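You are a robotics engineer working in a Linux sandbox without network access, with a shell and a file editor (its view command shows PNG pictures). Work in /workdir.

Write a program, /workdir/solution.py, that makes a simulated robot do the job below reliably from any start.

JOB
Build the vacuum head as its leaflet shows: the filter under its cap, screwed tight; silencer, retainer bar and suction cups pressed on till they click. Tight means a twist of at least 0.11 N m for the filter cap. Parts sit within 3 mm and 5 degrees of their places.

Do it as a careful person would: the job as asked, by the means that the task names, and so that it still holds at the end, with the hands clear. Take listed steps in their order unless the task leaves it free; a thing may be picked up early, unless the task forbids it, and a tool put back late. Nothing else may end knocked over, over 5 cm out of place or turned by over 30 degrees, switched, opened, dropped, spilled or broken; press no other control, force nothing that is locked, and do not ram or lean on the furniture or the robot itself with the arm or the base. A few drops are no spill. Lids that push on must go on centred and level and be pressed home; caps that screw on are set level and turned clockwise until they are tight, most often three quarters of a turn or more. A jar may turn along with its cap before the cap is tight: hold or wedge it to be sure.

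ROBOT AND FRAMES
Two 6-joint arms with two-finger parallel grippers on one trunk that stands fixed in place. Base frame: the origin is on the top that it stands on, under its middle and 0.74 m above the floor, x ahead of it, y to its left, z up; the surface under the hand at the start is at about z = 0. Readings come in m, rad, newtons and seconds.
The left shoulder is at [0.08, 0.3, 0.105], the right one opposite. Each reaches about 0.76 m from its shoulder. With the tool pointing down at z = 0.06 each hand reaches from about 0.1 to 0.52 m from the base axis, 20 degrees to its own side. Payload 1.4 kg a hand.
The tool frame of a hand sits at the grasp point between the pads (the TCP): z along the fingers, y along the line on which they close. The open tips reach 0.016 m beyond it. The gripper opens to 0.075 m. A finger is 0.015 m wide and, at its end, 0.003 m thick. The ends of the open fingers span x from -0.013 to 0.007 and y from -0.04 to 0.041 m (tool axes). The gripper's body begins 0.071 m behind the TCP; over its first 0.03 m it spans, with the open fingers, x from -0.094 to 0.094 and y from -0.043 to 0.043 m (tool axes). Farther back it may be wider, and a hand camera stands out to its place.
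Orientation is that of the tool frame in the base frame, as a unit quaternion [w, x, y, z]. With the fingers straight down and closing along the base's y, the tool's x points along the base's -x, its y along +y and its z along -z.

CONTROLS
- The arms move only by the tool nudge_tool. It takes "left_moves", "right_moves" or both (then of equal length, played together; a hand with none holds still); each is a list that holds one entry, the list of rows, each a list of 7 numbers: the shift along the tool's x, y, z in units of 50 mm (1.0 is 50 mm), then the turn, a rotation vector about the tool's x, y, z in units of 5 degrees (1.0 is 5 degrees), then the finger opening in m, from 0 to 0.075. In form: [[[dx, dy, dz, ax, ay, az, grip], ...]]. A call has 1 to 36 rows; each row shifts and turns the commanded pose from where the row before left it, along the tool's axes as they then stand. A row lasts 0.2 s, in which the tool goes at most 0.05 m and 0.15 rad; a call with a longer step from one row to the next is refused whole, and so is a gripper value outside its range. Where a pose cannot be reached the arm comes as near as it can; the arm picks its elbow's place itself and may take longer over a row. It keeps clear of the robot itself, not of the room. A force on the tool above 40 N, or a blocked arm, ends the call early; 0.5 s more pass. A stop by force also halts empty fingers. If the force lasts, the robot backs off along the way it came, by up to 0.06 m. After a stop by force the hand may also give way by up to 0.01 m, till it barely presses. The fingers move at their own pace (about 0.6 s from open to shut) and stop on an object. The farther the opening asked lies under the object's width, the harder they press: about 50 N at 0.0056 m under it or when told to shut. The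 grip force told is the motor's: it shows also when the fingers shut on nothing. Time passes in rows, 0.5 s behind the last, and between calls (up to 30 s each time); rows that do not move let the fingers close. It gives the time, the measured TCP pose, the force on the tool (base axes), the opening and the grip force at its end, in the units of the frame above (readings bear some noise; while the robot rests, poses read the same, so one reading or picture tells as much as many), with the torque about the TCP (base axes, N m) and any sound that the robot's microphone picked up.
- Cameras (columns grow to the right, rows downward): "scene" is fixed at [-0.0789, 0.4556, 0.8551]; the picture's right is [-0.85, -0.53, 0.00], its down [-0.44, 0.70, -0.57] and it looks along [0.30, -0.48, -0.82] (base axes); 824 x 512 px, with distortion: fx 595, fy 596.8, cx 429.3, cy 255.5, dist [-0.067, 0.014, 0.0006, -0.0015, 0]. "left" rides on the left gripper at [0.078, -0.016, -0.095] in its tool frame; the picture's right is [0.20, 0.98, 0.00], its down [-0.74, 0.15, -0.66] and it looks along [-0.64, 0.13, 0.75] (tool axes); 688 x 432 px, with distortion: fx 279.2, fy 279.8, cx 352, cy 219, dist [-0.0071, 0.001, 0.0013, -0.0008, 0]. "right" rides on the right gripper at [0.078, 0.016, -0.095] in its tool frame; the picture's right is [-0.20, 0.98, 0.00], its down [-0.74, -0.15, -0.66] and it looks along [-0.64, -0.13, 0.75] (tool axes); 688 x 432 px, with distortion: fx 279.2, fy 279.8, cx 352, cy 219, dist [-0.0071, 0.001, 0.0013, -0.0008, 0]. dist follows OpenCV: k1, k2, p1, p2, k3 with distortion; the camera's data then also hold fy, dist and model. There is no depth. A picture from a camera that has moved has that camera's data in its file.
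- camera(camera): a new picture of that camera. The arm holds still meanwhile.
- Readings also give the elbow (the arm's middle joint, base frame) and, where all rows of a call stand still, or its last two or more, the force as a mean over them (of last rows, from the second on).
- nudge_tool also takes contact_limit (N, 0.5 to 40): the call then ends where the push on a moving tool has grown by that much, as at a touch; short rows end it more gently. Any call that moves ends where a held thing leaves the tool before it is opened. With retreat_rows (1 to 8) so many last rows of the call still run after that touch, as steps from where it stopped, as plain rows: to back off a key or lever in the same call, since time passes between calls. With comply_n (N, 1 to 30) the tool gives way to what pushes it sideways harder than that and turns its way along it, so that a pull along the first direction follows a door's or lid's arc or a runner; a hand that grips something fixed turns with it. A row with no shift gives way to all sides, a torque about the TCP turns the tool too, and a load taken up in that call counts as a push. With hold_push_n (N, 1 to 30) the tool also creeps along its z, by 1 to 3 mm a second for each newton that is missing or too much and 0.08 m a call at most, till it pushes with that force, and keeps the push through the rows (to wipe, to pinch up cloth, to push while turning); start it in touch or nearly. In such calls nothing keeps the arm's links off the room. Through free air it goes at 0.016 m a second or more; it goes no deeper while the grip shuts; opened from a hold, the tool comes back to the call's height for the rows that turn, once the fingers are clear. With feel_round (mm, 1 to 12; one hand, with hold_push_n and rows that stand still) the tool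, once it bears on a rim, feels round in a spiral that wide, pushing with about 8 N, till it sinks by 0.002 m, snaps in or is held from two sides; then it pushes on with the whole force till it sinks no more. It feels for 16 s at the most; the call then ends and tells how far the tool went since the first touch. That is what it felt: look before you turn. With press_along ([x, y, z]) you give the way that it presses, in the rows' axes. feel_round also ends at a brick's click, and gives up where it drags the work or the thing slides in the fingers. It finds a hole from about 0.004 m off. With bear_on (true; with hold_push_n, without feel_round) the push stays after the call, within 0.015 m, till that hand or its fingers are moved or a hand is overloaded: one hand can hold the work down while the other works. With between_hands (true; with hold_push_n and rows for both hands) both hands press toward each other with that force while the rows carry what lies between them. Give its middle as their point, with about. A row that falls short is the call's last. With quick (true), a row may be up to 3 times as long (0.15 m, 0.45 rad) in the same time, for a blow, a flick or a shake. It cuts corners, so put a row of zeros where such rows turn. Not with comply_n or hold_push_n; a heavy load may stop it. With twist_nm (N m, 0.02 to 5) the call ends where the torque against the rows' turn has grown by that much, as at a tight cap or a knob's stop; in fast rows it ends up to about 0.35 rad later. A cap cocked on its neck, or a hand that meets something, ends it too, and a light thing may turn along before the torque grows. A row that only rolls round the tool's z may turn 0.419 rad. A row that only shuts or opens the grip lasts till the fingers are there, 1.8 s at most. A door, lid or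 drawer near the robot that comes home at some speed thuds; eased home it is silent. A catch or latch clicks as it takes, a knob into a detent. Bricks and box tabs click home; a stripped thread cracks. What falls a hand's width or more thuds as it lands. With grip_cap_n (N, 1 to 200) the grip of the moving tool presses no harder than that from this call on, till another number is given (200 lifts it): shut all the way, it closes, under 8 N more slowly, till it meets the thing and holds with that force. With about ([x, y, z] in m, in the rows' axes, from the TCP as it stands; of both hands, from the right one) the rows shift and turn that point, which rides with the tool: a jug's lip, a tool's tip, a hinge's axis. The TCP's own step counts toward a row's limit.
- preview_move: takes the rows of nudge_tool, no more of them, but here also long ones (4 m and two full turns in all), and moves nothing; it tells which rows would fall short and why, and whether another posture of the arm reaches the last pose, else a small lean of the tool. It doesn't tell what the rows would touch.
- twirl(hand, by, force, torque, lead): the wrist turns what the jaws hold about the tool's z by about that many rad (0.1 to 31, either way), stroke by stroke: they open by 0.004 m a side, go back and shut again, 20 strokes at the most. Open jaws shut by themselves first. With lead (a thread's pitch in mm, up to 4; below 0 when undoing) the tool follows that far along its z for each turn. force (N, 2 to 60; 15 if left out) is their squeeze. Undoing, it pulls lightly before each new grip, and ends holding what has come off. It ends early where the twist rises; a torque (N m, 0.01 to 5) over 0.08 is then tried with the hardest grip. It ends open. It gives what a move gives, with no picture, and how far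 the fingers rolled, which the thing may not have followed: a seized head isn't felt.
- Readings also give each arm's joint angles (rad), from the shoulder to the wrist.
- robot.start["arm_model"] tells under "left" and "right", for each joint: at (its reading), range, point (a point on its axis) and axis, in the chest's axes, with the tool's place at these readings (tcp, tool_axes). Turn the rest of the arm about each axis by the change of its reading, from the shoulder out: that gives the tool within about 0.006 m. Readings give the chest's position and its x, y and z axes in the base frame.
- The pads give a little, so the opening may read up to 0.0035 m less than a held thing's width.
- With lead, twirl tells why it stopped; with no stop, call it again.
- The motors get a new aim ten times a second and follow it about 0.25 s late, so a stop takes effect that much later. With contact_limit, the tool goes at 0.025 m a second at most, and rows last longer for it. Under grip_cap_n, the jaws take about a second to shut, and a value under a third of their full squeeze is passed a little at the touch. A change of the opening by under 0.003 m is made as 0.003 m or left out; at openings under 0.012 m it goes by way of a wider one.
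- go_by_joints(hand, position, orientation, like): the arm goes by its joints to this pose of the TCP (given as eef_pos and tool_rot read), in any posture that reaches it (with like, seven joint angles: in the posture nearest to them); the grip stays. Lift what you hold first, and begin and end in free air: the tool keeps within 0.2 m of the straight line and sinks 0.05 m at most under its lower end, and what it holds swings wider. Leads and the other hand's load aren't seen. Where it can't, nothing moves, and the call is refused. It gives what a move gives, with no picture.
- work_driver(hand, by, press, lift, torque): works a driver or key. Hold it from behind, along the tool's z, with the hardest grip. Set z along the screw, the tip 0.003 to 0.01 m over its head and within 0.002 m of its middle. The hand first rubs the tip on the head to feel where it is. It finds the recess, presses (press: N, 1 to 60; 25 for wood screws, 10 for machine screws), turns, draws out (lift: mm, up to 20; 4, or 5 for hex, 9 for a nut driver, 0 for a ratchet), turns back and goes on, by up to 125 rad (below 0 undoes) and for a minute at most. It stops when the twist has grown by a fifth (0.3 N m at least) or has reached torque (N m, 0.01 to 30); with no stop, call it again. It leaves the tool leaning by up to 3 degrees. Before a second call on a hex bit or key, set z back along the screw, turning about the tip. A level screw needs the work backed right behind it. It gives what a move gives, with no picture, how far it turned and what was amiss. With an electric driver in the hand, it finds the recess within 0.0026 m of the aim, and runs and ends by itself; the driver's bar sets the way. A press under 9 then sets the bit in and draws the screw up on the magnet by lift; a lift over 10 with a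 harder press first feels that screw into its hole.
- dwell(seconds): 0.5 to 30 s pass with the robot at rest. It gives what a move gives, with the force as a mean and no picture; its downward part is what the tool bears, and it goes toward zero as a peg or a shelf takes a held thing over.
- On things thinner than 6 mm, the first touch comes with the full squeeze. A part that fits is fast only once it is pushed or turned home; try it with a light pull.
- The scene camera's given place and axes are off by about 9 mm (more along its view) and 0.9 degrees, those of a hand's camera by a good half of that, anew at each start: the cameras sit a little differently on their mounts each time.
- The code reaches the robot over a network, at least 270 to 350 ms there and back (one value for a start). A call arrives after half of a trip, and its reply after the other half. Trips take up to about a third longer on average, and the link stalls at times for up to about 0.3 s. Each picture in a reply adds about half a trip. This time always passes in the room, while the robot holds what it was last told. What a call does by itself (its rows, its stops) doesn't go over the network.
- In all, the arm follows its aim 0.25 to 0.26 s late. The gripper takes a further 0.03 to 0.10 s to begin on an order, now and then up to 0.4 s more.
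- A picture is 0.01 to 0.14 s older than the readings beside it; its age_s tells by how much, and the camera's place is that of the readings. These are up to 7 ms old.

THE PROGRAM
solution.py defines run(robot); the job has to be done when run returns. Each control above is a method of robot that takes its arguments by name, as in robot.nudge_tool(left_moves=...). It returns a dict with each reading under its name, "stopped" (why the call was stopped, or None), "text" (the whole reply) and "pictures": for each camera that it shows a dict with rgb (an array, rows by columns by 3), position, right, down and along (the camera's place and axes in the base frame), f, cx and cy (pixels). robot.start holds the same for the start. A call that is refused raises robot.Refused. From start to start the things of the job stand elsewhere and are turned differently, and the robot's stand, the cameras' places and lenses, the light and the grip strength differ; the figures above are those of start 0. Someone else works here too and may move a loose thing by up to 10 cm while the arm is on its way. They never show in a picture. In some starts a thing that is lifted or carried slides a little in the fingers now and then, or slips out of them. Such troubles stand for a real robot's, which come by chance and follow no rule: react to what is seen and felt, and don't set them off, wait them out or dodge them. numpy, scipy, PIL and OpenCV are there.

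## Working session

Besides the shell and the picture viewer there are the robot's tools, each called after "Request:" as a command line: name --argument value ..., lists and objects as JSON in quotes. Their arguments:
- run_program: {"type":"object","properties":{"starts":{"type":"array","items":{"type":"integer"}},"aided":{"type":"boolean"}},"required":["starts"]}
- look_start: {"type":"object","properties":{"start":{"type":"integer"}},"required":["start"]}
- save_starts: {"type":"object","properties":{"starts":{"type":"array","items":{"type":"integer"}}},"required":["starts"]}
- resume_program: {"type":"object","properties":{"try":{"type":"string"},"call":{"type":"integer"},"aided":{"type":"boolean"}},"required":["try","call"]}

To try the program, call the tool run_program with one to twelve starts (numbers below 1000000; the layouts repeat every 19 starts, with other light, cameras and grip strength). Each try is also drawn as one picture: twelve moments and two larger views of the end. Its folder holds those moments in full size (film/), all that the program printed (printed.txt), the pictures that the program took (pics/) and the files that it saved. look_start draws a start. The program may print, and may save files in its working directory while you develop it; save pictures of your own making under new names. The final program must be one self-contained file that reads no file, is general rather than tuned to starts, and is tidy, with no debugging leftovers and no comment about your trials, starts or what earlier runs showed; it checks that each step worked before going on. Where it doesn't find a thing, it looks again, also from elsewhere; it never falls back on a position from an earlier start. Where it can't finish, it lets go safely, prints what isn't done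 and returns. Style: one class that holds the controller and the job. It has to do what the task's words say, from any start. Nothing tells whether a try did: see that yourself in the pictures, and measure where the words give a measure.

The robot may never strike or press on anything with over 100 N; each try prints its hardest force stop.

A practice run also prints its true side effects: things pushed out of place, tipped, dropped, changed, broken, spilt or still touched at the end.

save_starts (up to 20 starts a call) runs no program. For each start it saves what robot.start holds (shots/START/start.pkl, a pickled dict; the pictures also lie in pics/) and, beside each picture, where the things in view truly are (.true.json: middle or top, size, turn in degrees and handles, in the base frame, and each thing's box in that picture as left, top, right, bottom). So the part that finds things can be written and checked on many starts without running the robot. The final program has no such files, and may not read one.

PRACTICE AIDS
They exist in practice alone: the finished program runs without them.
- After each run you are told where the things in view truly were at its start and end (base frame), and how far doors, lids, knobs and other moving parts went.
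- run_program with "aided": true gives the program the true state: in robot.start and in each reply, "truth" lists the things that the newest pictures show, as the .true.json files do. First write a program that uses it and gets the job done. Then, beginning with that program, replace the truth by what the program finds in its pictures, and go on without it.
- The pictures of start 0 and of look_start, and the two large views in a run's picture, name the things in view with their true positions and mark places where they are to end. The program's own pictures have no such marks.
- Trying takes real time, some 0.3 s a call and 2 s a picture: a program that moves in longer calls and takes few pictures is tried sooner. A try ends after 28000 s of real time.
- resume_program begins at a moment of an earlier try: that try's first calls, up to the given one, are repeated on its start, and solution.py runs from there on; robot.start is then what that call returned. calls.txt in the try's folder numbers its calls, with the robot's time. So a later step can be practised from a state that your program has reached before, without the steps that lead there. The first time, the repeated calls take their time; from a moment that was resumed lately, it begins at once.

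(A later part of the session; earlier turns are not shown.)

```bash
cd /workdir; cat src/c_hand.py src/d_body.py src/e_parts.py
```

```text
# ---------------------------------------------------------------- hand

FULL_OPENING = 0.075
MOUNT = {"left": to_pose([0.078, -0.0163, -0.0945, -0.5995, -0.4879, 1.3045]),
         "right": to_pose([0.078, 0.0163, -0.0945, -0.514, -0.6327, 1.6896])}
FINGER_BACK = MM * np.array([(6.3, 3.3, 11.4), (6.3, 5.3, 0.5), (6.5, 7.9, -13.7), (6.5, 14.7, -29.8),
                             (6.7, 19.3, -41.4), (6.3, 22.8, -48.6)])
FINGER_SLOPE = MM * np.array([(2.1, 0.1, 15.7), (-5, 0.1, 15.5), (-17.3, 0.1, 1.6), (-26.2, 0.7, -8.2),
                              (-39, 1.5, -22.7), (-51, 2.3, -36.1)])
FINGER_SECTIONS = MM * np.array([(-5, 3, 2.5, 16), (-9, 6.5, 3.5, 11), (-31, 6.5, 8, -14), (-76, 6.5, 25, -60),
                                 (-90, 6.5, 25, -76)])  # least x, greatest x, thickness, z
FINGERTIP = 0.016


def finger_outline(opening):
    edges = []
    for side, (line, outward) in product((1, -1), ((FINGER_BACK, 1), (FINGER_SLOPE, -1))):
        line = (line + [0, opening / 2, 0]) * [1, side, 1]
        for start, end in zip(line, line[1:]):
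            edge = (np.linspace(start, end, 11)[1::2], np.tile(unit(end - start), (5, 1)),
                    np.tile([0, side * outward, 0.3], (5, 1)))
            edges.append((edge, DARK, 0))
    return edge_model(edges)


def beads(start, end, radius, spacing):
    """A row of balls (x, y, z, radius) from start to end."""
    count = int(np.linalg.norm(np.subtract(end, start)) / spacing) + 2
    return np.c_[np.linspace(start, end, count), np.full(count, radius)]


@lru_cache(maxsize=None)
def hand_shape(hand, opening_mm):
    """The hand in the tool frame: convex solids, and balls along its edges."""
    solids, balls = [], []
    for side in (1, -1):
        rings = [corners([low, high], [opening_mm * MM / 2, opening_mm * MM / 2 + thick], [z]) * [1, side, 1]
                 for low, high, thick, z in FINGER_SECTIONS]
        for first, second, spacing in zip(rings, rings[1:], (0.01, 0.007, 0.016, 0.02)):
            balls += [beads(a, b, 0.0, spacing)[:-1] for a, b in zip(first, second)]
        balls += [beads(rings[-1][k], rings[-1][k + 2], 0.0, 0.025) for k in (0, 1)]
        solids += [hull(np.vstack(rings[:3])), hull(np.vstack(rings[2:]))]
    palm = corners([-0.094, 0.007], [-0.048, 0.048], [-0.105, -0.071])
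    solids += [hull(palm), hull(prism(0.036, -0.2, -0.1, x=-0.044))]
    balls += [beads(palm[k], palm[k + step], 0.0, 0.025) for k, step in ((1, 2), (5, 2), (0, 2), (4, 2))]
    balls += [beads((-0.044, 0, -0.125), (-0.044, 0, -0.17), 0.036, 0.03)]
    camera = MOUNT[hand][:3, 3] - 0.008 * MOUNT[hand][:3, 2]
    return Record(solids=solids, edges=np.vstack(balls),
                  camera=np.vstack([[*camera, 0.019], beads(camera, (-0.02, 0, -0.13), 0.009, 0.018)[1:]]))


def move_balls(pose, balls):
    centres = apply(pose, balls[:, :3])
    return np.concatenate([centres, np.broadcast_to(balls[:, 3:], centres.shape[:-1] + (1,))], -1)


def link_balls(hand, joints):
    """Balls that cover the arm's links, for (stacks of) joint angles."""
    shoulder, elbow, end, _, _ = arm_frames(hand, joints)
    return np.concatenate([move_balls(shoulder, beads((0, 0, 0.1), (0, 0, UPPER_ARM), 0.05, 0.06)),
                           move_balls(elbow, beads((0, 0, 0.05), (0, 0, FOREARM), 0.045, 0.06)),
                           move_balls(end, np.array([[0, 0, WRIST, 0.04], [-0.05, 0, WRIST, 0.04]]))], -2)


def ball_gap(first, second):
    """The least gap between each of a stack of ball sets and one other set."""
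    squares = ((first[..., :3] ** 2).sum(-1)[..., None] + (second[:, :3] ** 2).sum(-1)
               - 2 * first[..., :3] @ second[:, :3].T)
    return (np.sqrt(np.maximum(squares, 0)) - first[..., 3:] - second[:, 3]).min((-1, -2))


def solid_gap(balls, solids):
    """The least gap between each of a stack of ball sets and the solids."""
    return np.min([(distance_to(solid, balls[..., :3]) - balls[..., 3]).min(-1) for solid in solids], 0)


def hand_gaps(first, second, poses):
    """The gaps between the fingers, and between the rest, of two hands with the second at poses in the first."""
    fingers, bodies = [], [ball_gap(move_balls(poses, second.camera), first.camera)]
    for fixed, moved, carry in ((first, second, poses), (second, first, inverse(poses))):
        edges = move_balls(carry, moved.edges)
        fingers.append(solid_gap(edges, fixed.solids[:4]))
        bodies += [solid_gap(edges, fixed.solids[4:]), solid_gap(move_balls(carry, moved.camera), fixed.solids)]
    return np.min(fingers, 0), np.min(bodies, 0)


def hand_pose(point, heading, pitch):
    """The tool at a point, its fingers leaning by pitch from straight down toward the compass heading."""
    return shift(*point) @ turn("z", heading) @ turn("y", np.pi - pitch)


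def row_size(start, end, stride):
    """The step between two poses, as a share of what one row may cover."""
    step = to_step(inverse(start) @ end)
    return max(np.linalg.norm(step[:3]) / stride, np.linalg.norm(step[3:]) / min(0.135, 6 * stride))


FIXTURES = np.vstack([beads((0.06, 0.3, 0.03), (0.06, 0.3, 0.12), 0.055, 0.04),
                      beads((0.06, -0.3, 0.03), (0.06, -0.3, 0.12), 0.055, 0.04),
                      beads((0.0, 0.0, 0.03), (0.0, 0.0, 0.3), 0.065, 0.06)])


# ---------------------------------------------------------------- body and boards

TOP = 0.065
STEM_HOLES = [(x * MM, -0.031) for x in (-42, -14, 14, 42)]
SILENCER_HOLE, COLLAR = (0.040, 0.031), (-0.036, 0.031)
PADS = [(-0.0667, -0.0557), (0.0557, 0.0667)]
PAD_YS, PAD_TOP, COLLAR_TOP = (-0.0445, -0.0177), 0.0695, 0.077
BODY_SOLIDS = [hull(corners([-0.085, 0.085], [-0.07, 0.07], [-0.01, 0.012])),
               hull(corners([-0.07, 0.07], [-0.055, 0.055], [0, TOP])), hull(prism(0.0127, 0.06, COLLAR_TOP, *COLLAR)),
               *[hull(corners(xs, PAD_YS, [0.06, PAD_TOP])) for xs in PADS]]
BODY_OUTLINE = edge_model(
    [(box_edge((-0.0702, 0.0702), (-0.0552, 0.0552), TOP, 0.004), ANY, 0),
     (box_edge((-0.0702, 0.0702), (-0.0552, 0.0552), 0.0255, 0.007), BRIGHT, 1),
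     (box_edge((-0.085, 0.085), (-0.07, 0.07), 0.0108, 0.006), DARK, -1),
     *[(circle_edge(*hole, TOP, 0.0052, 14), DARK, 0) for hole in STEM_HOLES],
     (circle_edge(*SILENCER_HOLE, TOP, 0.0061, 16), DARK, 0),
     (circle_edge(*COLLAR, COLLAR_TOP, 0.01265, 28), BRASS, -1), (circle_edge(*COLLAR, TOP, 0.01265, 28), BRASS, 1),
     (circle_edge(*COLLAR, COLLAR_TOP, 0.00925, 20), DARK, 0),
     *[(box_edge(xs, PAD_YS, z, 0.004), DARK, side) for xs in PADS for z, side in ((PAD_TOP, -1), (TOP, 1))]],
    [hull(corners([-0.0695, 0.0695], [-0.0545, 0.0545], [0.027, 0.0645])), hull(prism(0.0115, 0.06, 0.0765, *COLLAR)),
     *[hull(corners(np.add(xs, [MM, -MM]), np.add(PAD_YS, [MM, -MM]), [0.06, 0.069])) for xs in PADS]])

CELL = 0.002
GRID = np.stack(np.meshgrid(np.arange(0.04, 0.58, CELL), np.arange(-0.62, 0.62, CELL), indexing="ij"), -1)


def level_picture(view, height):
    """The view laid out on the grid at that height, and where on it the view sees well."""
    points = np.dstack([GRID, np.full(GRID.shape[:2], height)])
    pixels = project(view, points)
    eye = view.pose[:3, 3]
    coarse = points[::2, ::2]
    covered = hidden(coarse.reshape(-1, 3), eye, view.blockers).reshape(coarse.shape[:2]).astype(np.uint8)
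    covered = cv2.resize(cv2.dilate(covered, np.ones((3, 3))), GRID.shape[1::-1], interpolation=cv2.INTER_NEAREST)
    return sample(view.rgb, pixels), inside(view, pixels) & (covered == 0) & (unit(eye - points)[..., 2] > 0.3)


def best_placements(score_at, angles, count):
    """The best level poses for a score map that depends on the angle, each well apart from the better ones."""
    peaks = []
    for angle in angles:
        scores = score_at(angle)
        cell = np.unravel_index(scores.argmax(), scores.shape)
        peaks.append((scores[cell], shift(*GRID[cell]) @ turn("z", angle)))
    chosen = []
    for _, pose in sorted(peaks, key=lambda peak: -peak[0]):
        if all(np.linalg.norm(to_step(inverse(other) @ pose) * [1, 1, 1, 0, 0, 0.1]) > 0.015 for other in chosen):
            chosen.append(pose)
    return chosen[:count]


def gathered(image, spots, angle):
    """For each cell, the sum of the image at the spots turned by the angle round it."""
    offsets = np.rint(np.asarray(spots) @ turn("z", angle)[:2, :2].T / CELL).astype(int)
    return sum(np.roll(image, -offset, (0, 1)) for offset in offsets)


def body_guesses(view):
    """Level poses at which the pattern of the body's top shows in a view."""
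    rgb, seen = level_picture(view, TOP + 0.003)
    logs = np.log(rgb + 12)
    light = logs.mean(2)
    spots = np.clip(cv2.morphologyEx(light, cv2.MORPH_BLACKHAT, np.ones((11, 11))) / 0.5, 0, 1) * seen
    plain = cv2.blur(np.where(seen, 0.3 - spots - (light < np.median(light[seen]) - 0.3), 0), (3, 3))
    spots = cv2.blur(cv2.dilate(spots, np.ones((3, 3))), (3, 3))
    colour = logs @ BRASS
    brass = cv2.blur(np.clip((colour - np.median(colour[seen])) / 0.3, 0, 1) * seen, (9, 9))
    marks = STEM_HOLES + [SILENCER_HOLE] + [(np.mean(xs), y) for xs in PADS for y in (-0.039, -0.023)]
    blank = [(x, y) for x in (-0.045, -0.015, 0.015, 0.045) for y in (-0.012, 0.006)] + [(0, 0.03), (0.015, 0.04)]
    return best_placements(lambda angle: gathered(spots, marks, angle) + gathered(plain, blank, angle)
                           + 4 * gathered(brass, [COLLAR], angle), np.arange(0, 360, 4) * DEG, 4)


# ---------------------------------------------------------------- parts

def meets_profile(profile, points, eye):
    """Which lines of sight through the points meet the round solid with this (z, radius) profile."""
    (low, radius), (rise, growth) = profile[:-1].T, np.diff(profile, axis=0).T
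    slope = growth / np.maximum(rise, 1e-9)
    x, y, z = points.T[:, :, None]
    dx, dy, dz = unit(points - eye).T[:, :, None]
    dz = np.where(np.abs(dz) < 1e-6, 1e-6, dz)
    ends = np.sort([(low - z) / dz, (low + rise - z) / dz], 0)
    width, widening = radius + slope * (z - low), slope * dz
    a, b = dx * dx + dy * dy - widening ** 2, x * dx + y * dy - width * widening
    t = np.array([*ends, np.clip(-b / np.maximum(a, 1e-9), *ends)])
    return ((a * t * t + 2 * b * t + x * x + y * y - width ** 2 < 0).any(0) & (rise > 0)).any(1)


def round_outline(profile, look, holes=()):
    """The silhouette of a round part about its z, and the dark holes (z, radius, facing) in its ends."""
    rims = [circle_edge(0, 0, z, radius, 12 + int(radius / 0.0006)) for z, radius in profile]
    rim_points, rim_tangents, rim_outward = (np.vstack([rim[k] for rim in rims]) for k in range(3))
    sides = np.array([(*point, (end[1] - start[1]) / (end[0] - start[0])) for start, end in zip(profile, profile[1:])
                      for point in np.linspace(start, end, int((end[0] - start[0]) / 0.002) + 2)[1:-1]] * 2)
    heights, radii, slopes = sides.T
    flanks = np.repeat([1, -1], len(sides) // 2)
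    hole_edges = [(circle_edge(0, 0, z, radius, 10 + int(radius / MM)), z, facing) for z, radius, facing in holes]

    def outline(eye):
        cosine = (radii + slopes * (eye[2] - heights)) / max(np.hypot(eye[0], eye[1]), 1e-9)
        angles = np.arctan2(eye[1], eye[0]) + flanks * np.arccos(np.clip(cosine, -1, 1))
        outward = np.c_[np.cos(angles), np.sin(angles), np.zeros(len(angles))]
        real = np.abs(cosine) < 1
        points = np.vstack([rim_points, (radii[:, None] * outward + heights[:, None] * UP)[real]])
        normals = np.vstack([np.cross(rim_points - eye, rim_tangents), (outward - slopes[:, None] * UP)[real]])
        normals = unit(normals * np.sign(np.sum(normals * np.vstack([rim_outward, outward[real]]), 1))[:, None])
        keep = ~meets_profile(profile, points + 0.0002 * normals, eye)
        found = [(points[keep], normals[keep], np.tile(look, (keep.sum(), 1)))]
        for (points, tangents, outward), z, facing in hole_edges:
            if facing * unit(eye - z * UP)[2] > 0.45:
                normals = np.cross(points - eye, tangents)
                found.append((points, normals * np.sign(np.sum(normals * outward, 1))[:, None],
                              np.tile(DARK, (len(points), 1))))
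        return tuple(np.vstack(column) for column in zip(*found))

    return outline


def fit_part(views, kind, pose, axes, spread, wobble, reaches=(8, 6, 4, 3, 2, 2)):
    """Fits a part's pose; spread is its uncertainty at its middle, along and round the axes of another pose."""
    frame = shift(*middle_of(kind, pose) - axes[:3, 3]) @ axes
    inner = inverse(frame) @ pose
    back = inverse(inner)

    def outline(eye):
        points, normals, looks = kind.outline(apply(back, eye))
        return apply(inner, points), normals @ back[:3, :3], looks

    fit = fit_outline(views, outline, frame, spread, reaches, wobble=wobble)
    fit.pose = fit.pose @ inner
    return fit


def middle_of(kind, pose):
    return pose[..., :3, 3] + kind.length / 2 * pose[..., :3, 2]


def ring_balls(radius, z, x=0.0, y=0.0):
    points = circle_edge(x, y, z, radius, int(radius / 0.001) + 3)[0]
    return np.c_[points, np.zeros(len(points))]


def grasp_table(candidates, balls):
    """Keeps the (tool pose, width, contact line) candidates in which the pads hold enough of the part."""
    kept = []
    for pose, width, (start, end) in candidates:
        solids = hand_shape("left", round(width / MM)).solids
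        line = apply(inverse(pose), np.linspace(start, end, 60)) + [0, width / 2 + MM, 0]
        overlap = np.mean(distance_to(solids[0], line) < 0) * np.linalg.norm(np.subtract(end, start))
        if overlap > 0.0075 and solid_gap(move_balls(inverse(pose), balls), solids) > -0.0008:
            kept.append((pose, width, min(overlap, 0.018)))
    poses, widths, overlaps = (np.array(column) for column in zip(*kept))
    return Record(poses=poses, widths=widths, overlaps=overlaps)


def round_kind(name, look, squeeze, profile, zones, holes=(), two_ended=False):
    """A round part with z from its lower end; zones (low, high, radius) may be gripped. All in mm."""
    profile, zones = np.array(profile) * MM, np.array(zones) * MM
    length = profile[-1, 0]
    heights = np.arange(0.004, length, 0.005)
    radii = np.min([np.interp(heights + offset, *profile.T) for offset in (-0.002, 0, 0.002)], 0)
    balls = np.vstack([np.c_[np.outer(heights, UP), np.min([radii, heights, length - heights], 0)],
                       *[ring_balls(radius, z) for z, radius in profile[[0, profile[:, 1].argmax(), -1]]]])
    candidates = [(hand_pose(height * UP, 0.0, tilt * DEG) @ shift(0.001, 0, -depth), 2 * radius, (low * UP, high * UP))
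                  for (low, high, radius), tilt, depth in product(zones, range(-165, 181, 15), (0.003, 0.0105))
                  for height in np.arange(low + 0.002, high, 0.004)]
    solids = [hull(prism(max(first[1], second[1]), first[0], second[0]))
              for first, second in zip(profile, profile[1:]) if second[0] - first[0] > 0.002]
    return Record(name=name, look=look, squeeze=squeeze, press_squeeze=squeeze * 1.5, length=length, radius=profile[:, 1].max(), balls=balls, solids=solids,
                  outline=round_outline(profile, look, [(z * MM, r * MM, facing) for z, r, facing in holes]),
                  grasps=grasp_table(candidates, balls), turns=turn("z", np.arange(24) * 15 * DEG),
                  round=True, two_ended=two_ended)


def bar_kind():
    xs, ys, length = (-0.067, 0.067), (-0.016, 0.016), 0.011
    balls = np.vstack([beads((-0.063, y, z), (0.063, y, z), 0.004, 0.009) for y in (-0.012, 0, 0.012)
                       for z in (0.004, 0.007)])
    candidates = [(hand_pose((x, 0, 0.005), 0.0, tilt * DEG) @ shift(0.001, 0, -depth), 0.032,
                   ((xs[0], 0, 0.006), (xs[1], 0, 0.006)))
                  for x, tilt, depth in product(np.arange(-4, 5) * 0.014, range(-45, 46, 15), (0.007, 0.0105))]
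    outline = edge_model([(box_edge(xs, ys, length, 0.004), ORANGE, -1), (box_edge(xs, ys, 0.0, 0.004), ORANGE, 1),
                          *[(circle_edge(x, 0, length, 0.0066, 14), DARK, 0) for x, _ in STEM_HOLES]])
    grasps = grasp_table(candidates, balls)
    grasps.overlaps -= 0.5 * np.abs(apply(grasps.poses, [[0, 0, 0.009]])[:, 0, 0])
    return Record(name="retainer bar", look=ORANGE, squeeze=45, press_squeeze=60, length=length, radius=0.069, balls=balls,
                  outline=outline, solids=[hull(corners(xs, ys, [0, length]))],
                  grasps=grasps, turns=turn("z", np.array([0, np.pi])),
                  round=False, two_ended=True)


FILTER = round_kind("filter", ANY, 18, [(0, 8), (1, 9), (33, 9), (34, 8)], [(1, 33, 9)], two_ended=True)
CAP = round_kind("filter cap", GREEN, 22, [(0, 16.6), (38.2, 16.6), (41, 13.8)], [(0, 38, 16.6)], [(0, 13, -1)])
SILENCER = round_kind("silencer", DARK, 35, [(0, 4.7), (1, 5.7), (11, 5.7), (11, 9.5), (43.4, 9.5), (44.9, 8)],
                      [(11, 43, 9.7), (0, 11, 5.7)])
STEM = round_kind("stem", BRASS, 35, [(0, 4.1), (0.8, 4.9), (15, 4.9), (15, 8.5), (17.6, 8.5), (17.6, 6), (43.9, 6),
                                  (45.4, 4.8), (45.4, 3.5), (51.6, 3.5), (52.9, 2.5)], [(18, 44, 6), (1, 15, 4.9)])
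CUP = round_kind("suction cup", BLUE, 18, [(0, 8.1), (9.6, 8.1), (11.8, 10.3), (14.4, 8.1), (16.9, 10.3), (19.4, 8.1),
                                       (24, 10.6)], [(11, 24, 10.4), (0, 10, 8.1)])
BAR = bar_kind()


def step(kind, place, height, entry, rest=0.0, snaps=False):
    """A part's seat on the body. The part meets its mate entry above the seat, and rests loosely at rest above it."""
    return Record(kind=kind, seat=shift(*place, height), entry=entry, rest=rest, snaps=snaps)


STEPS = [step(FILTER, COLLAR, TOP, 0.012), step(CAP, COLLAR, TOP, 0.034, 0.005),
         step(SILENCER, SILENCER_HOLE, 0.054, 0.011, 0.0015, True),
         *[step(STEM, hole, 0.05, 0.015) for hole in STEM_HOLES],
         step(BAR, (0, STEM_HOLES[0][1]), PAD_TOP, 0.0335, 0.0015, True),
         *[step(CUP, hole, 0.0954, 0.0076, 0.0045, True) for hole in STEM_HOLES]]

RACK = corners([-0.09, 0.09], [-0.04, -0.016], [0, 0.026])
SLAB = hull(corners([-0.1, 0.1], [-0.07, 0.07], [-0.01, 0.008]))
STEM_BOARD = Record(solids=[SLAB, hull(RACK)],
                    balls=np.vstack([beads((x, 0.012, 0.011), (x, 0.058, 0.011), 0.0035, 0.006) for x in (-0.028, 0.028)]))
CUP_BOARD = Record(solids=[SLAB], balls=np.vstack(
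    [ring_balls(0.012, 0.012, -0.064, 0.032) + [0, 0, 0, 0.003], [[0.064, 0.032, 0.01, 0.01]],
     ring_balls(0.008, 0.018, 0.064, 0.032) + [0, 0, 0, 0.0025],
     [[x, -0.028, 0.012, 0.0035] for x in (-0.072, -0.024, 0.024, 0.072)]]))
```

```bash
cd /workdir; cat src/m_ctrl.py src/n_survey.py
```

```text
# ---------------------------------------------------------------- the controller and the job

SURVEY = [(0.33, 0.27, 0.15, 0, 3), (0.29, 0.40, 0.17, 50, 10), (0.26, 0.20, 0.17, 90, -10), (0.32, 0.0, 0.17, 70, -10),
          (0.26, 0.04, 0.17, 70, -10), (0.26, 0.08, 0.17, -90, 10), (0.32, 0.16, 0.17, -130, -10),
          (0.29, 0.28, 0.17, -130, -10), (0.29, 0.36, 0.14, -50, -10), (0.35, 0.44, 0.17, -90, -10),
          (0.23, 0.44, 0.17, -90, -10)]  # x, y, z, heading, pitch
CIRCLING = [(15, 0, -90, 0.08), (35, 25, -45, 0.09), (55, 0, 0, 0.1), (35, -25, 45, 0.09), (15, 0, 90, 0.08),
            (20, 0, 0, 0.07), (45, 30, 0, 0.1), (45, -30, 0, 0.1)]  # pitch, swing, roll, distance

STAND_OFF = 0.04
PICK_ROOM, RELEASE_ROOM = 0.012, 0.007
HOVER = 0.004


class VacuumHeadBuilder:
    """Drives both arms, keeps a model of the bench up to date and builds the vacuum head."""

    def __init__(self, robot):
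        self.robot = robot
        self.reading = robot.start
        self.random = np.random.default_rng(0)
        self.command = {hand: self.read_pose(hand) for hand in SIDE}
        self.grip = dict.fromkeys(SIDE, FULL_OPENING)
        self.squeeze = dict.fromkeys(SIDE)
        self.held = dict.fromkeys(SIDE)
        self.mount = dict(MOUNT)
        self.errors = {hand: np.zeros(len(ARM_ERROR_SPREAD)) for hand in SIDE}
        self.snaps = 0
        self.views, self.sightings, self.body_places = [], [], []
        self.leaflets = None
        self.boards, self.cloth, self.parts = [], [], []

    # ------------------------------------------------------------ state of the arms

    def read_pose(self, hand):
        pose = shift(*self.reading[hand + "_eef_pos"])
        pose[:3, :3] = Rotation.from_quat(np.roll(self.reading[hand + "_tool_rot"], -1)).as_matrix()
        return pose

    def opening(self, hand):
        return self.reading[hand + "_gripper_width"]

    def force(self, hand):
        return np.array(self.reading.get(hand + "_mean force", self.reading[hand + "_ft_force"]), float)

    def corrected(self, hand, pose):
        """The true pose of the tool for a pose as the arm reads it."""
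        return true_tool(hand, arm_joints(hand, pose)[0], self.errors[hand])

    def as_read(self, hand, pose):
        """The pose that the arm reads when the tool truly has this one."""
        read = pose
        for _ in range(4):
            read = read @ inverse(self.corrected(hand, read)) @ pose
        return read

    def tool(self, hand):
        """Where the tool was last sent."""
        return self.corrected(hand, self.command[hand])

    def felt_tool(self, hand):
        """Where the tool has got to by the readings."""
        return self.corrected(hand, self.read_pose(hand))

    def slack(self, hand, poses):
        """How far the joints stay inside their ranges at true poses."""
        near = poses @ inverse(self.corrected(hand, poses)) @ poses
        return np.minimum(arm_joints(hand, near)[1], arm_joints(hand, poses)[1] + 0.15)

    @property
    def body(self):
        return self.body_places[-1]

    # ------------------------------------------------------------ keeping clear

    def part_pose(self, part):
        if part.hand:
            return self.tool(part.hand) @ part.pose
        return self.body @ part.pose if part.mounted else part.pose

    def arm_balls(self, hand):
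        tool, shape = self.tool(hand), hand_shape(hand, round(self.opening(hand) / MM))
        return np.vstack([move_balls(tool, shape.edges), move_balls(tool, shape.camera),
                          link_balls(hand, arm_joints(hand, tool)[0])])

    def obstacles(self, without=()):
        """The things on the bench, as solids and balls."""
        solids = [np.array([[0.0, 0.0, 1.0, 0.0]]), *self.cloth]
        balls = [FIXTURES]
        if self.leaflets is not None:
            solids.append(self.leaflets)
        if self.body_places:
            solids += [placed(self.body, solid) for solid in BODY_SOLIDS]
        for board in self.boards:
            solids += [placed(board.pose, solid) for solid in board.kind.solids]
            balls.append(move_balls(board.pose, board.kind.balls))
        balls += [move_balls(self.part_pose(part), part.kind.balls) for part in self.parts
                  if not part.hand and not any(part is other for other in without)]
        return Record(solids=solids, balls=np.vstack(balls))

    def clearance(self, hand, poses, opening, bench, load=None, other=None):
        """For a stack of tool poses, the least gap from the hand and its load to the bench and the other arm."""
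        shape = hand_shape(hand, round(opening / MM))
        rounded = shape.camera if load is None else np.vstack([shape.camera, load])
        gaps = []
        for chunk in np.array_split(poses, len(poses) // 100 + 1):
            edges, balls = move_balls(chunk, shape.edges), move_balls(chunk, rounded)
            links = link_balls(hand, arm_joints(hand, chunk)[0])
            found = [solid_gap(np.concatenate([edges, balls, links], 1), bench.solids), ball_gap(balls, bench.balls),
                     solid_gap(move_balls(inverse(chunk), bench.balls), shape.solids)]
            if other is not None:
                found += [ball_gap(np.concatenate([balls, links], 1), other) - 0.012,
                          solid_gap(move_balls(inverse(chunk), other), shape.solids) - 0.012]
            gaps.append(np.min(found, 0))
        return np.concatenate(gaps)

    def load_balls(self, hand):
        part = self.held[hand]
        return None if part is None else move_balls(part.pose, part.kind.balls)

    def other_balls(self, hand):
        other = OTHER[hand]
        load = self.load_balls(other)
        return np.vstack([self.arm_balls(other)] + ([] if load is None else [move_balls(self.tool(other), load)]))

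    def route(self, hand, goal):
        """A free way to the goal, as a stack of tool poses, or None."""
        bench, load, other = self.obstacles(), self.load_balls(hand), self.other_balls(hand)
        ends = np.array([self.tool(hand), goal])
        start, end = arm_joints(hand, ends)[0]
        end_gaps = self.clearance(hand, ends, self.opening(hand), bench, load, other)

        def leg(first, second):
            count = int(np.abs((second - first) * [2.5, 2.5, 2.5, 1.5, 1.2, 1]).max() / 0.06) + 2
            return np.linspace(first, second, count)[1:]

        def free(joints):
            poses = arm_frames(hand, joints)[-1]
            away = np.abs(joints[:, None] - [start, end]).max(2)
            needed = np.minimum((end_gaps - 0.002 + 0.06 * away).min(1), 0.018)
            gaps = self.clearance(hand, poses, self.opening(hand), bench, load, other)
            return (gaps >= needed).all() and (self.slack(hand, poses) > -0.03).all()

        def raised(joints, amount):
            lifted = joints - amount * np.array([0, 0.25, 0.1, 0, 0, 0]) + self.random.normal(0, 0.12 * amount, 6)
            return np.clip(lifted, JOINT_LOW + 0.1, JOINT_HIGH - 0.1)

        for attempt in range(120):
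            amount = 0.3 + attempt / 40
            stops = [[], [raised((start + end) / 2, amount)], [raised(start, amount), raised(end, amount)]][
                attempt and 1 + attempt % 2]
            stops = [start, *stops, end]
            joints = np.vstack([leg(a, b) for a, b in zip(stops, stops[1:])])
            if free(joints[1::4] if len(joints) > 8 else joints) and free(joints):
                return arm_frames(hand, joints)[-1]
        return None

    # ------------------------------------------------------------ moving

    def take_reply(self, reply):
        self.reading = reply
        self.snaps += any(line.startswith("heard") and ("snap" in line or "click" in line)
                          for line in reply["text"].splitlines())
        return reply

    def send(self, hand, targets, grips=None, **options):
        """Moves through poses as the arm reads them, one row each; tells why it was stopped, if it was."""
        grips = np.broadcast_to(self.grip[hand] if grips is None else grips, len(targets))
        for first in range(0, len(targets), 36):
            chunk = np.concatenate([[self.command[hand]], targets[first:first + 36]])
            rows = np.c_[to_step(inverse(chunk[:-1]) @ chunk[1:]) / np.repeat([0.05, 5 * DEG], 3),
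                         grips[first:first + 36]]
            reply = self.take_reply(self.robot.nudge_tool(**{hand + "_moves": [rows.tolist()]}, **options))
            self.grip[hand] = float(rows[-1, 6])
            self.command[hand] = self.read_pose(hand) if reply["stopped"] else chunk[-1]
            if reply["stopped"]:
                return reply["stopped"]
        return None

    def follow(self, hand, poses, stride=0.04, rest=1, ending=(), **options):
        """Moves along true poses in rows of at most stride metres, then rests for some rows."""
        targets, last = [], self.command[hand]
        fine = []
        for target in self.as_read(hand, np.asarray(poses)):
            fine += list(between(fine[-1] if fine else last, target, 1 + int(4 * row_size(
                fine[-1] if fine else last, target, stride))))
        for here, following in zip(fine, fine[1:]):
            if row_size(last, following, stride) > 1:
                targets.append(here)
                last = here
        targets += [fine[-1], *ending]
        return self.send(hand, np.array(targets + targets[-1:] * rest), **options)

    def slide(self, hand, goal, stride=0.012, **options):
        """Moves straight to a true pose."""
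        return self.follow(hand, between(self.tool(hand), goal, 4), stride, **options)

    def travel(self, hand, goal):
        """Moves to a true pose round whatever is in the way; tells whether it got there."""
        way = self.route(hand, goal)
        if way is None or self.follow(hand, way, ending=self.swing_in(hand, goal)):
            return False
        self.command[hand] = between(self.command[hand], self.read_pose(hand), 2)[0]  # keeps step with the robot's aim
        return True

    def swing_in(self, hand, goal):
        """The rows that end a move with the first joint turning one way, which takes up its play."""
        pivot = shift(SHOULDER[0], SHOULDER[1] * SIDE[hand])
        return list(pivot @ turn("z", np.array([-0.012, -0.012, -0.006, 0])) @ inverse(pivot) @ self.as_read(hand, goal))

    def set_grip(self, hand, opening, squeeze=None):
        options = {} if squeeze in (None, self.squeeze[hand]) else {"grip_cap_n": squeeze}
        self.squeeze[hand] = squeeze or self.squeeze[hand]
        self.send(hand, np.array([self.command[hand]] * 2), min(opening, FULL_OPENING), **options)

    # ------------------------------------------------------------ looking and calibrating

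    def photograph(self, hand):
        view = make_view(self.robot.camera(camera=hand)["pictures"][hand])
        view.hand, view.opening = hand, self.opening(hand)
        view.joints = arm_joints(hand, view.pose @ inverse(MOUNT[hand]))[0]
        view.other = self.command[OTHER[hand]], self.opening(OTHER[hand])
        view.fix = np.eye(4)
        self.locate(view)
        return view

    def locate(self, view):
        """Brings a view's camera pose and the hands that block it in line with the calibration."""
        view.tool = true_tool(view.hand, view.joints, self.errors[view.hand]) @ view.fix
        view.pose = view.tool @ self.mount[view.hand]
        other = OTHER[view.hand]
        other_tool = self.corrected(other, view.other[0])
        view.hands = [placed(view.tool, solid) - [0, 0, 0, 0.001]
                      for solid in hand_shape(view.hand, round(view.opening / MM)).solids[:5]]
        view.hands += [placed(other_tool, solid) - [0, 0, 0, 0.002]
                       for solid in hand_shape(other, round(view.other[1] / MM)).solids]
        view.blockers = view.hands

    def shaded(self, view, target):
        """The view with everything that may hide the target, a part or None for the body, among its blockers."""
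        solids = [placed(self.part_pose(part), solid) for part in self.parts if part is not target
                  for solid in part.kind.solids]
        solids += [placed(board.pose, solid) + [0, 0, 0, 0.002] for board in self.boards for solid in board.kind.solids]
        if target is not None:
            solids += [placed(self.body, solid) + [0, 0, 0, 0.0005] for solid in BODY_SOLIDS[1:]]
        return Record(**{**vars(view), "blockers": view.hands + solids})

    def fit_mount(self, hand, views):
        """Finds how the camera sits on the hand from the outline of the fingers."""
        fixed = [Record(**{**vars(view), "pose": MOUNT[hand], "blockers": []}) for view in views]
        outline, guess = finger_outline(views[0].opening), np.eye(4)
        starts = [guess] + [slide_onto_edges(view, outline, guess, 30) for view in fixed[:3]]
        fits = [fit_outline(fixed, outline, guess, [0.006] * 3 + [0.005] * 3, (16, 10, 6, 4, 3, 2, 2), start)
                for start in starts]
        self.mount[hand] = inverse(max(fits, key=lambda fit: fit.quality).pose) @ MOUNT[hand]

    def track_body(self, view):
        """Fits the body in a view, starting from where it is thought to be."""
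        view = self.shaded(view, None)
        settled = sum(sighting.hand == view.hand for sighting in self.sightings) >= 4
        if settled:
            fit = fit_outline([view], BODY_OUTLINE, self.body, [0.004] * 3 + [0.015] * 3, (4, 3, 2, 2))
            if fit.quality > 0.65:
                return fit
        start = slide_onto_edges(view, BODY_OUTLINE, self.body, 12 if settled else 36)
        return fit_outline([view], BODY_OUTLINE, self.body, [0.012] * 3 + [0.05] * 3, (9, 6, 4, 3, 2, 2), start)

    def search_body(self, view):
        """Seeks the body anywhere in a view."""
        fits = [fit_outline([view], BODY_OUTLINE, shift(z=z) @ guess, [0.012] * 3 + [0.06] * 3, (12, 9, 6, 4, 3, 2))
                for guess in body_guesses(view) for z in (0, -0.012, 0.012)]
        return max(fits, key=lambda fit: fit.quality * (fit.count > 150))

    def note_sighting(self, view, fit):
        """Keeps a good fit of the body as a measurement for the calibration."""
        if fit.quality < 0.65 or fit.count < 90:
            return False
        relative = inverse(view.pose) @ fit.pose
        lever = inverse(fit.pose) @ view.tool[:, 3]
        carry = np.eye(6)
        carry[:3, 3:] = -np.cross(lever[:3], np.eye(3))
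        covariance = (np.linalg.inv(fit.information + np.eye(6))
                      + carry @ np.diag(np.repeat([0.0004, 0.002], 3) ** 2) @ carry.T)
        self.sightings.append(Record(hand=view.hand, joints=view.joints, relative=relative,
                                     place=len(self.body_places) - 1,
                                     whiten=np.linalg.cholesky(np.linalg.inv(covariance)).T))
        return True

    def calibrate(self):
        """Solves for the errors of both arms and the place of the body from all sightings."""
        size = len(ARM_ERROR_SPREAD)
        groups = [(k, hand, [s for s in self.sightings if s.hand == hand]) for k, hand in enumerate(SIDE)]
        groups = [(k, hand, np.array([s.joints for s in seen]), inverse(np.array([s.relative for s in seen])),
                   np.array([s.whiten for s in seen]), [s.place for s in seen]) for k, hand, seen in groups if seen]

        def bodies(x):
            east, north, yaw = x[2 * size:].reshape(-1, 3).T * 0.01
            return np.array(self.body_places) @ shift(east, north) @ turn("z", yaw)

        def misfits(x):
            found = []
            for k, hand, joints, measured, whiten, places in groups:
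                cameras = true_tool(hand, joints, x[k * size:(k + 1) * size] * ARM_ERROR_SPREAD) @ self.mount[hand]
                found.append(np.einsum("nij,nj->ni", whiten, to_step(measured @ inverse(cameras) @ bodies(x)[places])))
            return np.vstack(found)

        x = np.r_[np.concatenate([self.errors[hand] / ARM_ERROR_SPREAD for hand in SIDE]),
                  np.zeros(3 * len(self.body_places))]
        prior = np.r_[np.ones(2 * size), np.full(3 * len(self.body_places), 1e-4)]
        for _ in range(2):
            misfit = misfits(x)
            slopes = np.stack([(misfits(x + 1e-4 * step) - misfit) / 1e-4 for step in np.eye(len(x))], -1)
            weights = np.ones(len(misfit))
            for _ in range(4):
                weighted = slopes * weights[:, None, None]
                step = -np.linalg.solve(np.einsum("nij,nik->jk", weighted, slopes) + np.diag(prior),
                                        np.einsum("nij,ni->j", weighted, misfit) + prior * x)
                weights = 1 / (1 + ((misfit + slopes @ step) ** 2).sum(1) / 25)
            x = x + step
        self.body_places = list(bodies(x))
        for k, hand in enumerate(SIDE):
            self.errors[hand] = x[k * size:(k + 1) * size] * ARM_ERROR_SPREAD
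        for view in self.views:
            self.locate(view)

    def look_from(self, hand, pose):
        """Takes a picture from a pose and keeps it; None if there is no way there."""
        if not self.travel(hand, pose):
            return None
        self.views.append(self.photograph(hand))
        return self.views[-1]

    def park(self, hand):
        pose = hand_pose((0.22, 0.42 * SIDE[hand], 0.17), 0.4 * SIDE[hand], 10 * DEG)
        return row_size(self.tool(hand), pose, 0.02) < 1 or self.travel(hand, pose)

    def sight_body(self, view):
        """Uses a view for the calibration if the body shows well in it."""
        return self.note_sighting(view, self.track_body(view))

    def find_body(self, views):
        """Finds the body in the views and calibrates with all of them that show it."""
        fit = max((self.search_body(view) for view in views), key=lambda fit: fit.quality * min(fit.count, 300))
        if fit.quality < 0.65 or fit.count < 150:
            return False
        self.body_places.append(level(fit.pose, 0.0))
        for _ in range(3):
            views = [view for view in views if not self.sight_body(view)]
            if self.sightings:
                self.calibrate()
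        return True

    def circle_body(self, hand):
        """Looks at the body with many postures of the arm, which shows the errors of its joints."""
        centre = self.body[:3, 3] + TOP * UP
        bearing = np.arctan2(centre[1] - SHOULDER[1] * SIDE[hand], centre[0] - SHOULDER[0])
        for pitch, swing, roll, distance in CIRCLING:
            aim = hand_pose(centre, bearing + swing * DEG, pitch * DEG) @ turn("z", roll * DEG)
            poses = np.array([aim @ shift(x, y, -distance - back) for back in (0, 0.02, -0.02)
                              for x, y in ((0.03, 0), (0.06, 0), (0.03, 0.04), (0.03, -0.04), (0.0, 0))])
            gaps = self.clearance(hand, poses, FULL_OPENING, self.obstacles(), other=self.other_balls(hand))
            poses = poses[(self.slack(hand, poses) > 0.03) & (gaps > 0.025) & (poses[:, 2, 3] > 0.11)]
            view = self.look_from(hand, poses[0]) if len(poses) else None
            if view is not None and self.sight_body(view):
                self.calibrate()

    def survey(self):
        """Looks over the whole bench with both hands and calibrates them."""
        self.leaflets = np.array([[-0.85, 0.0, 0.53, 0.85 * 0.42]])
        for hand in SIDE:
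            self.slide(hand, hand_pose((0.34, 0.3 * SIDE[hand], 0.15), 0.0, 5 * DEG), 0.03)
        for hand, side in SIDE.items():
            views = [self.look_from(hand, hand_pose((x, y * side, z), heading * side * DEG, pitch * DEG))
                     for x, y, z, heading, pitch in SURVEY]
            self.fit_mount(hand, [view for view in views if view is not None])
            self.park(hand)
        for view in self.views:
            self.locate(view)
        if not self.find_body(self.views):
            return False
        for hand in SIDE:
            self.circle_body(hand)
            self.park(hand)
        return True
```

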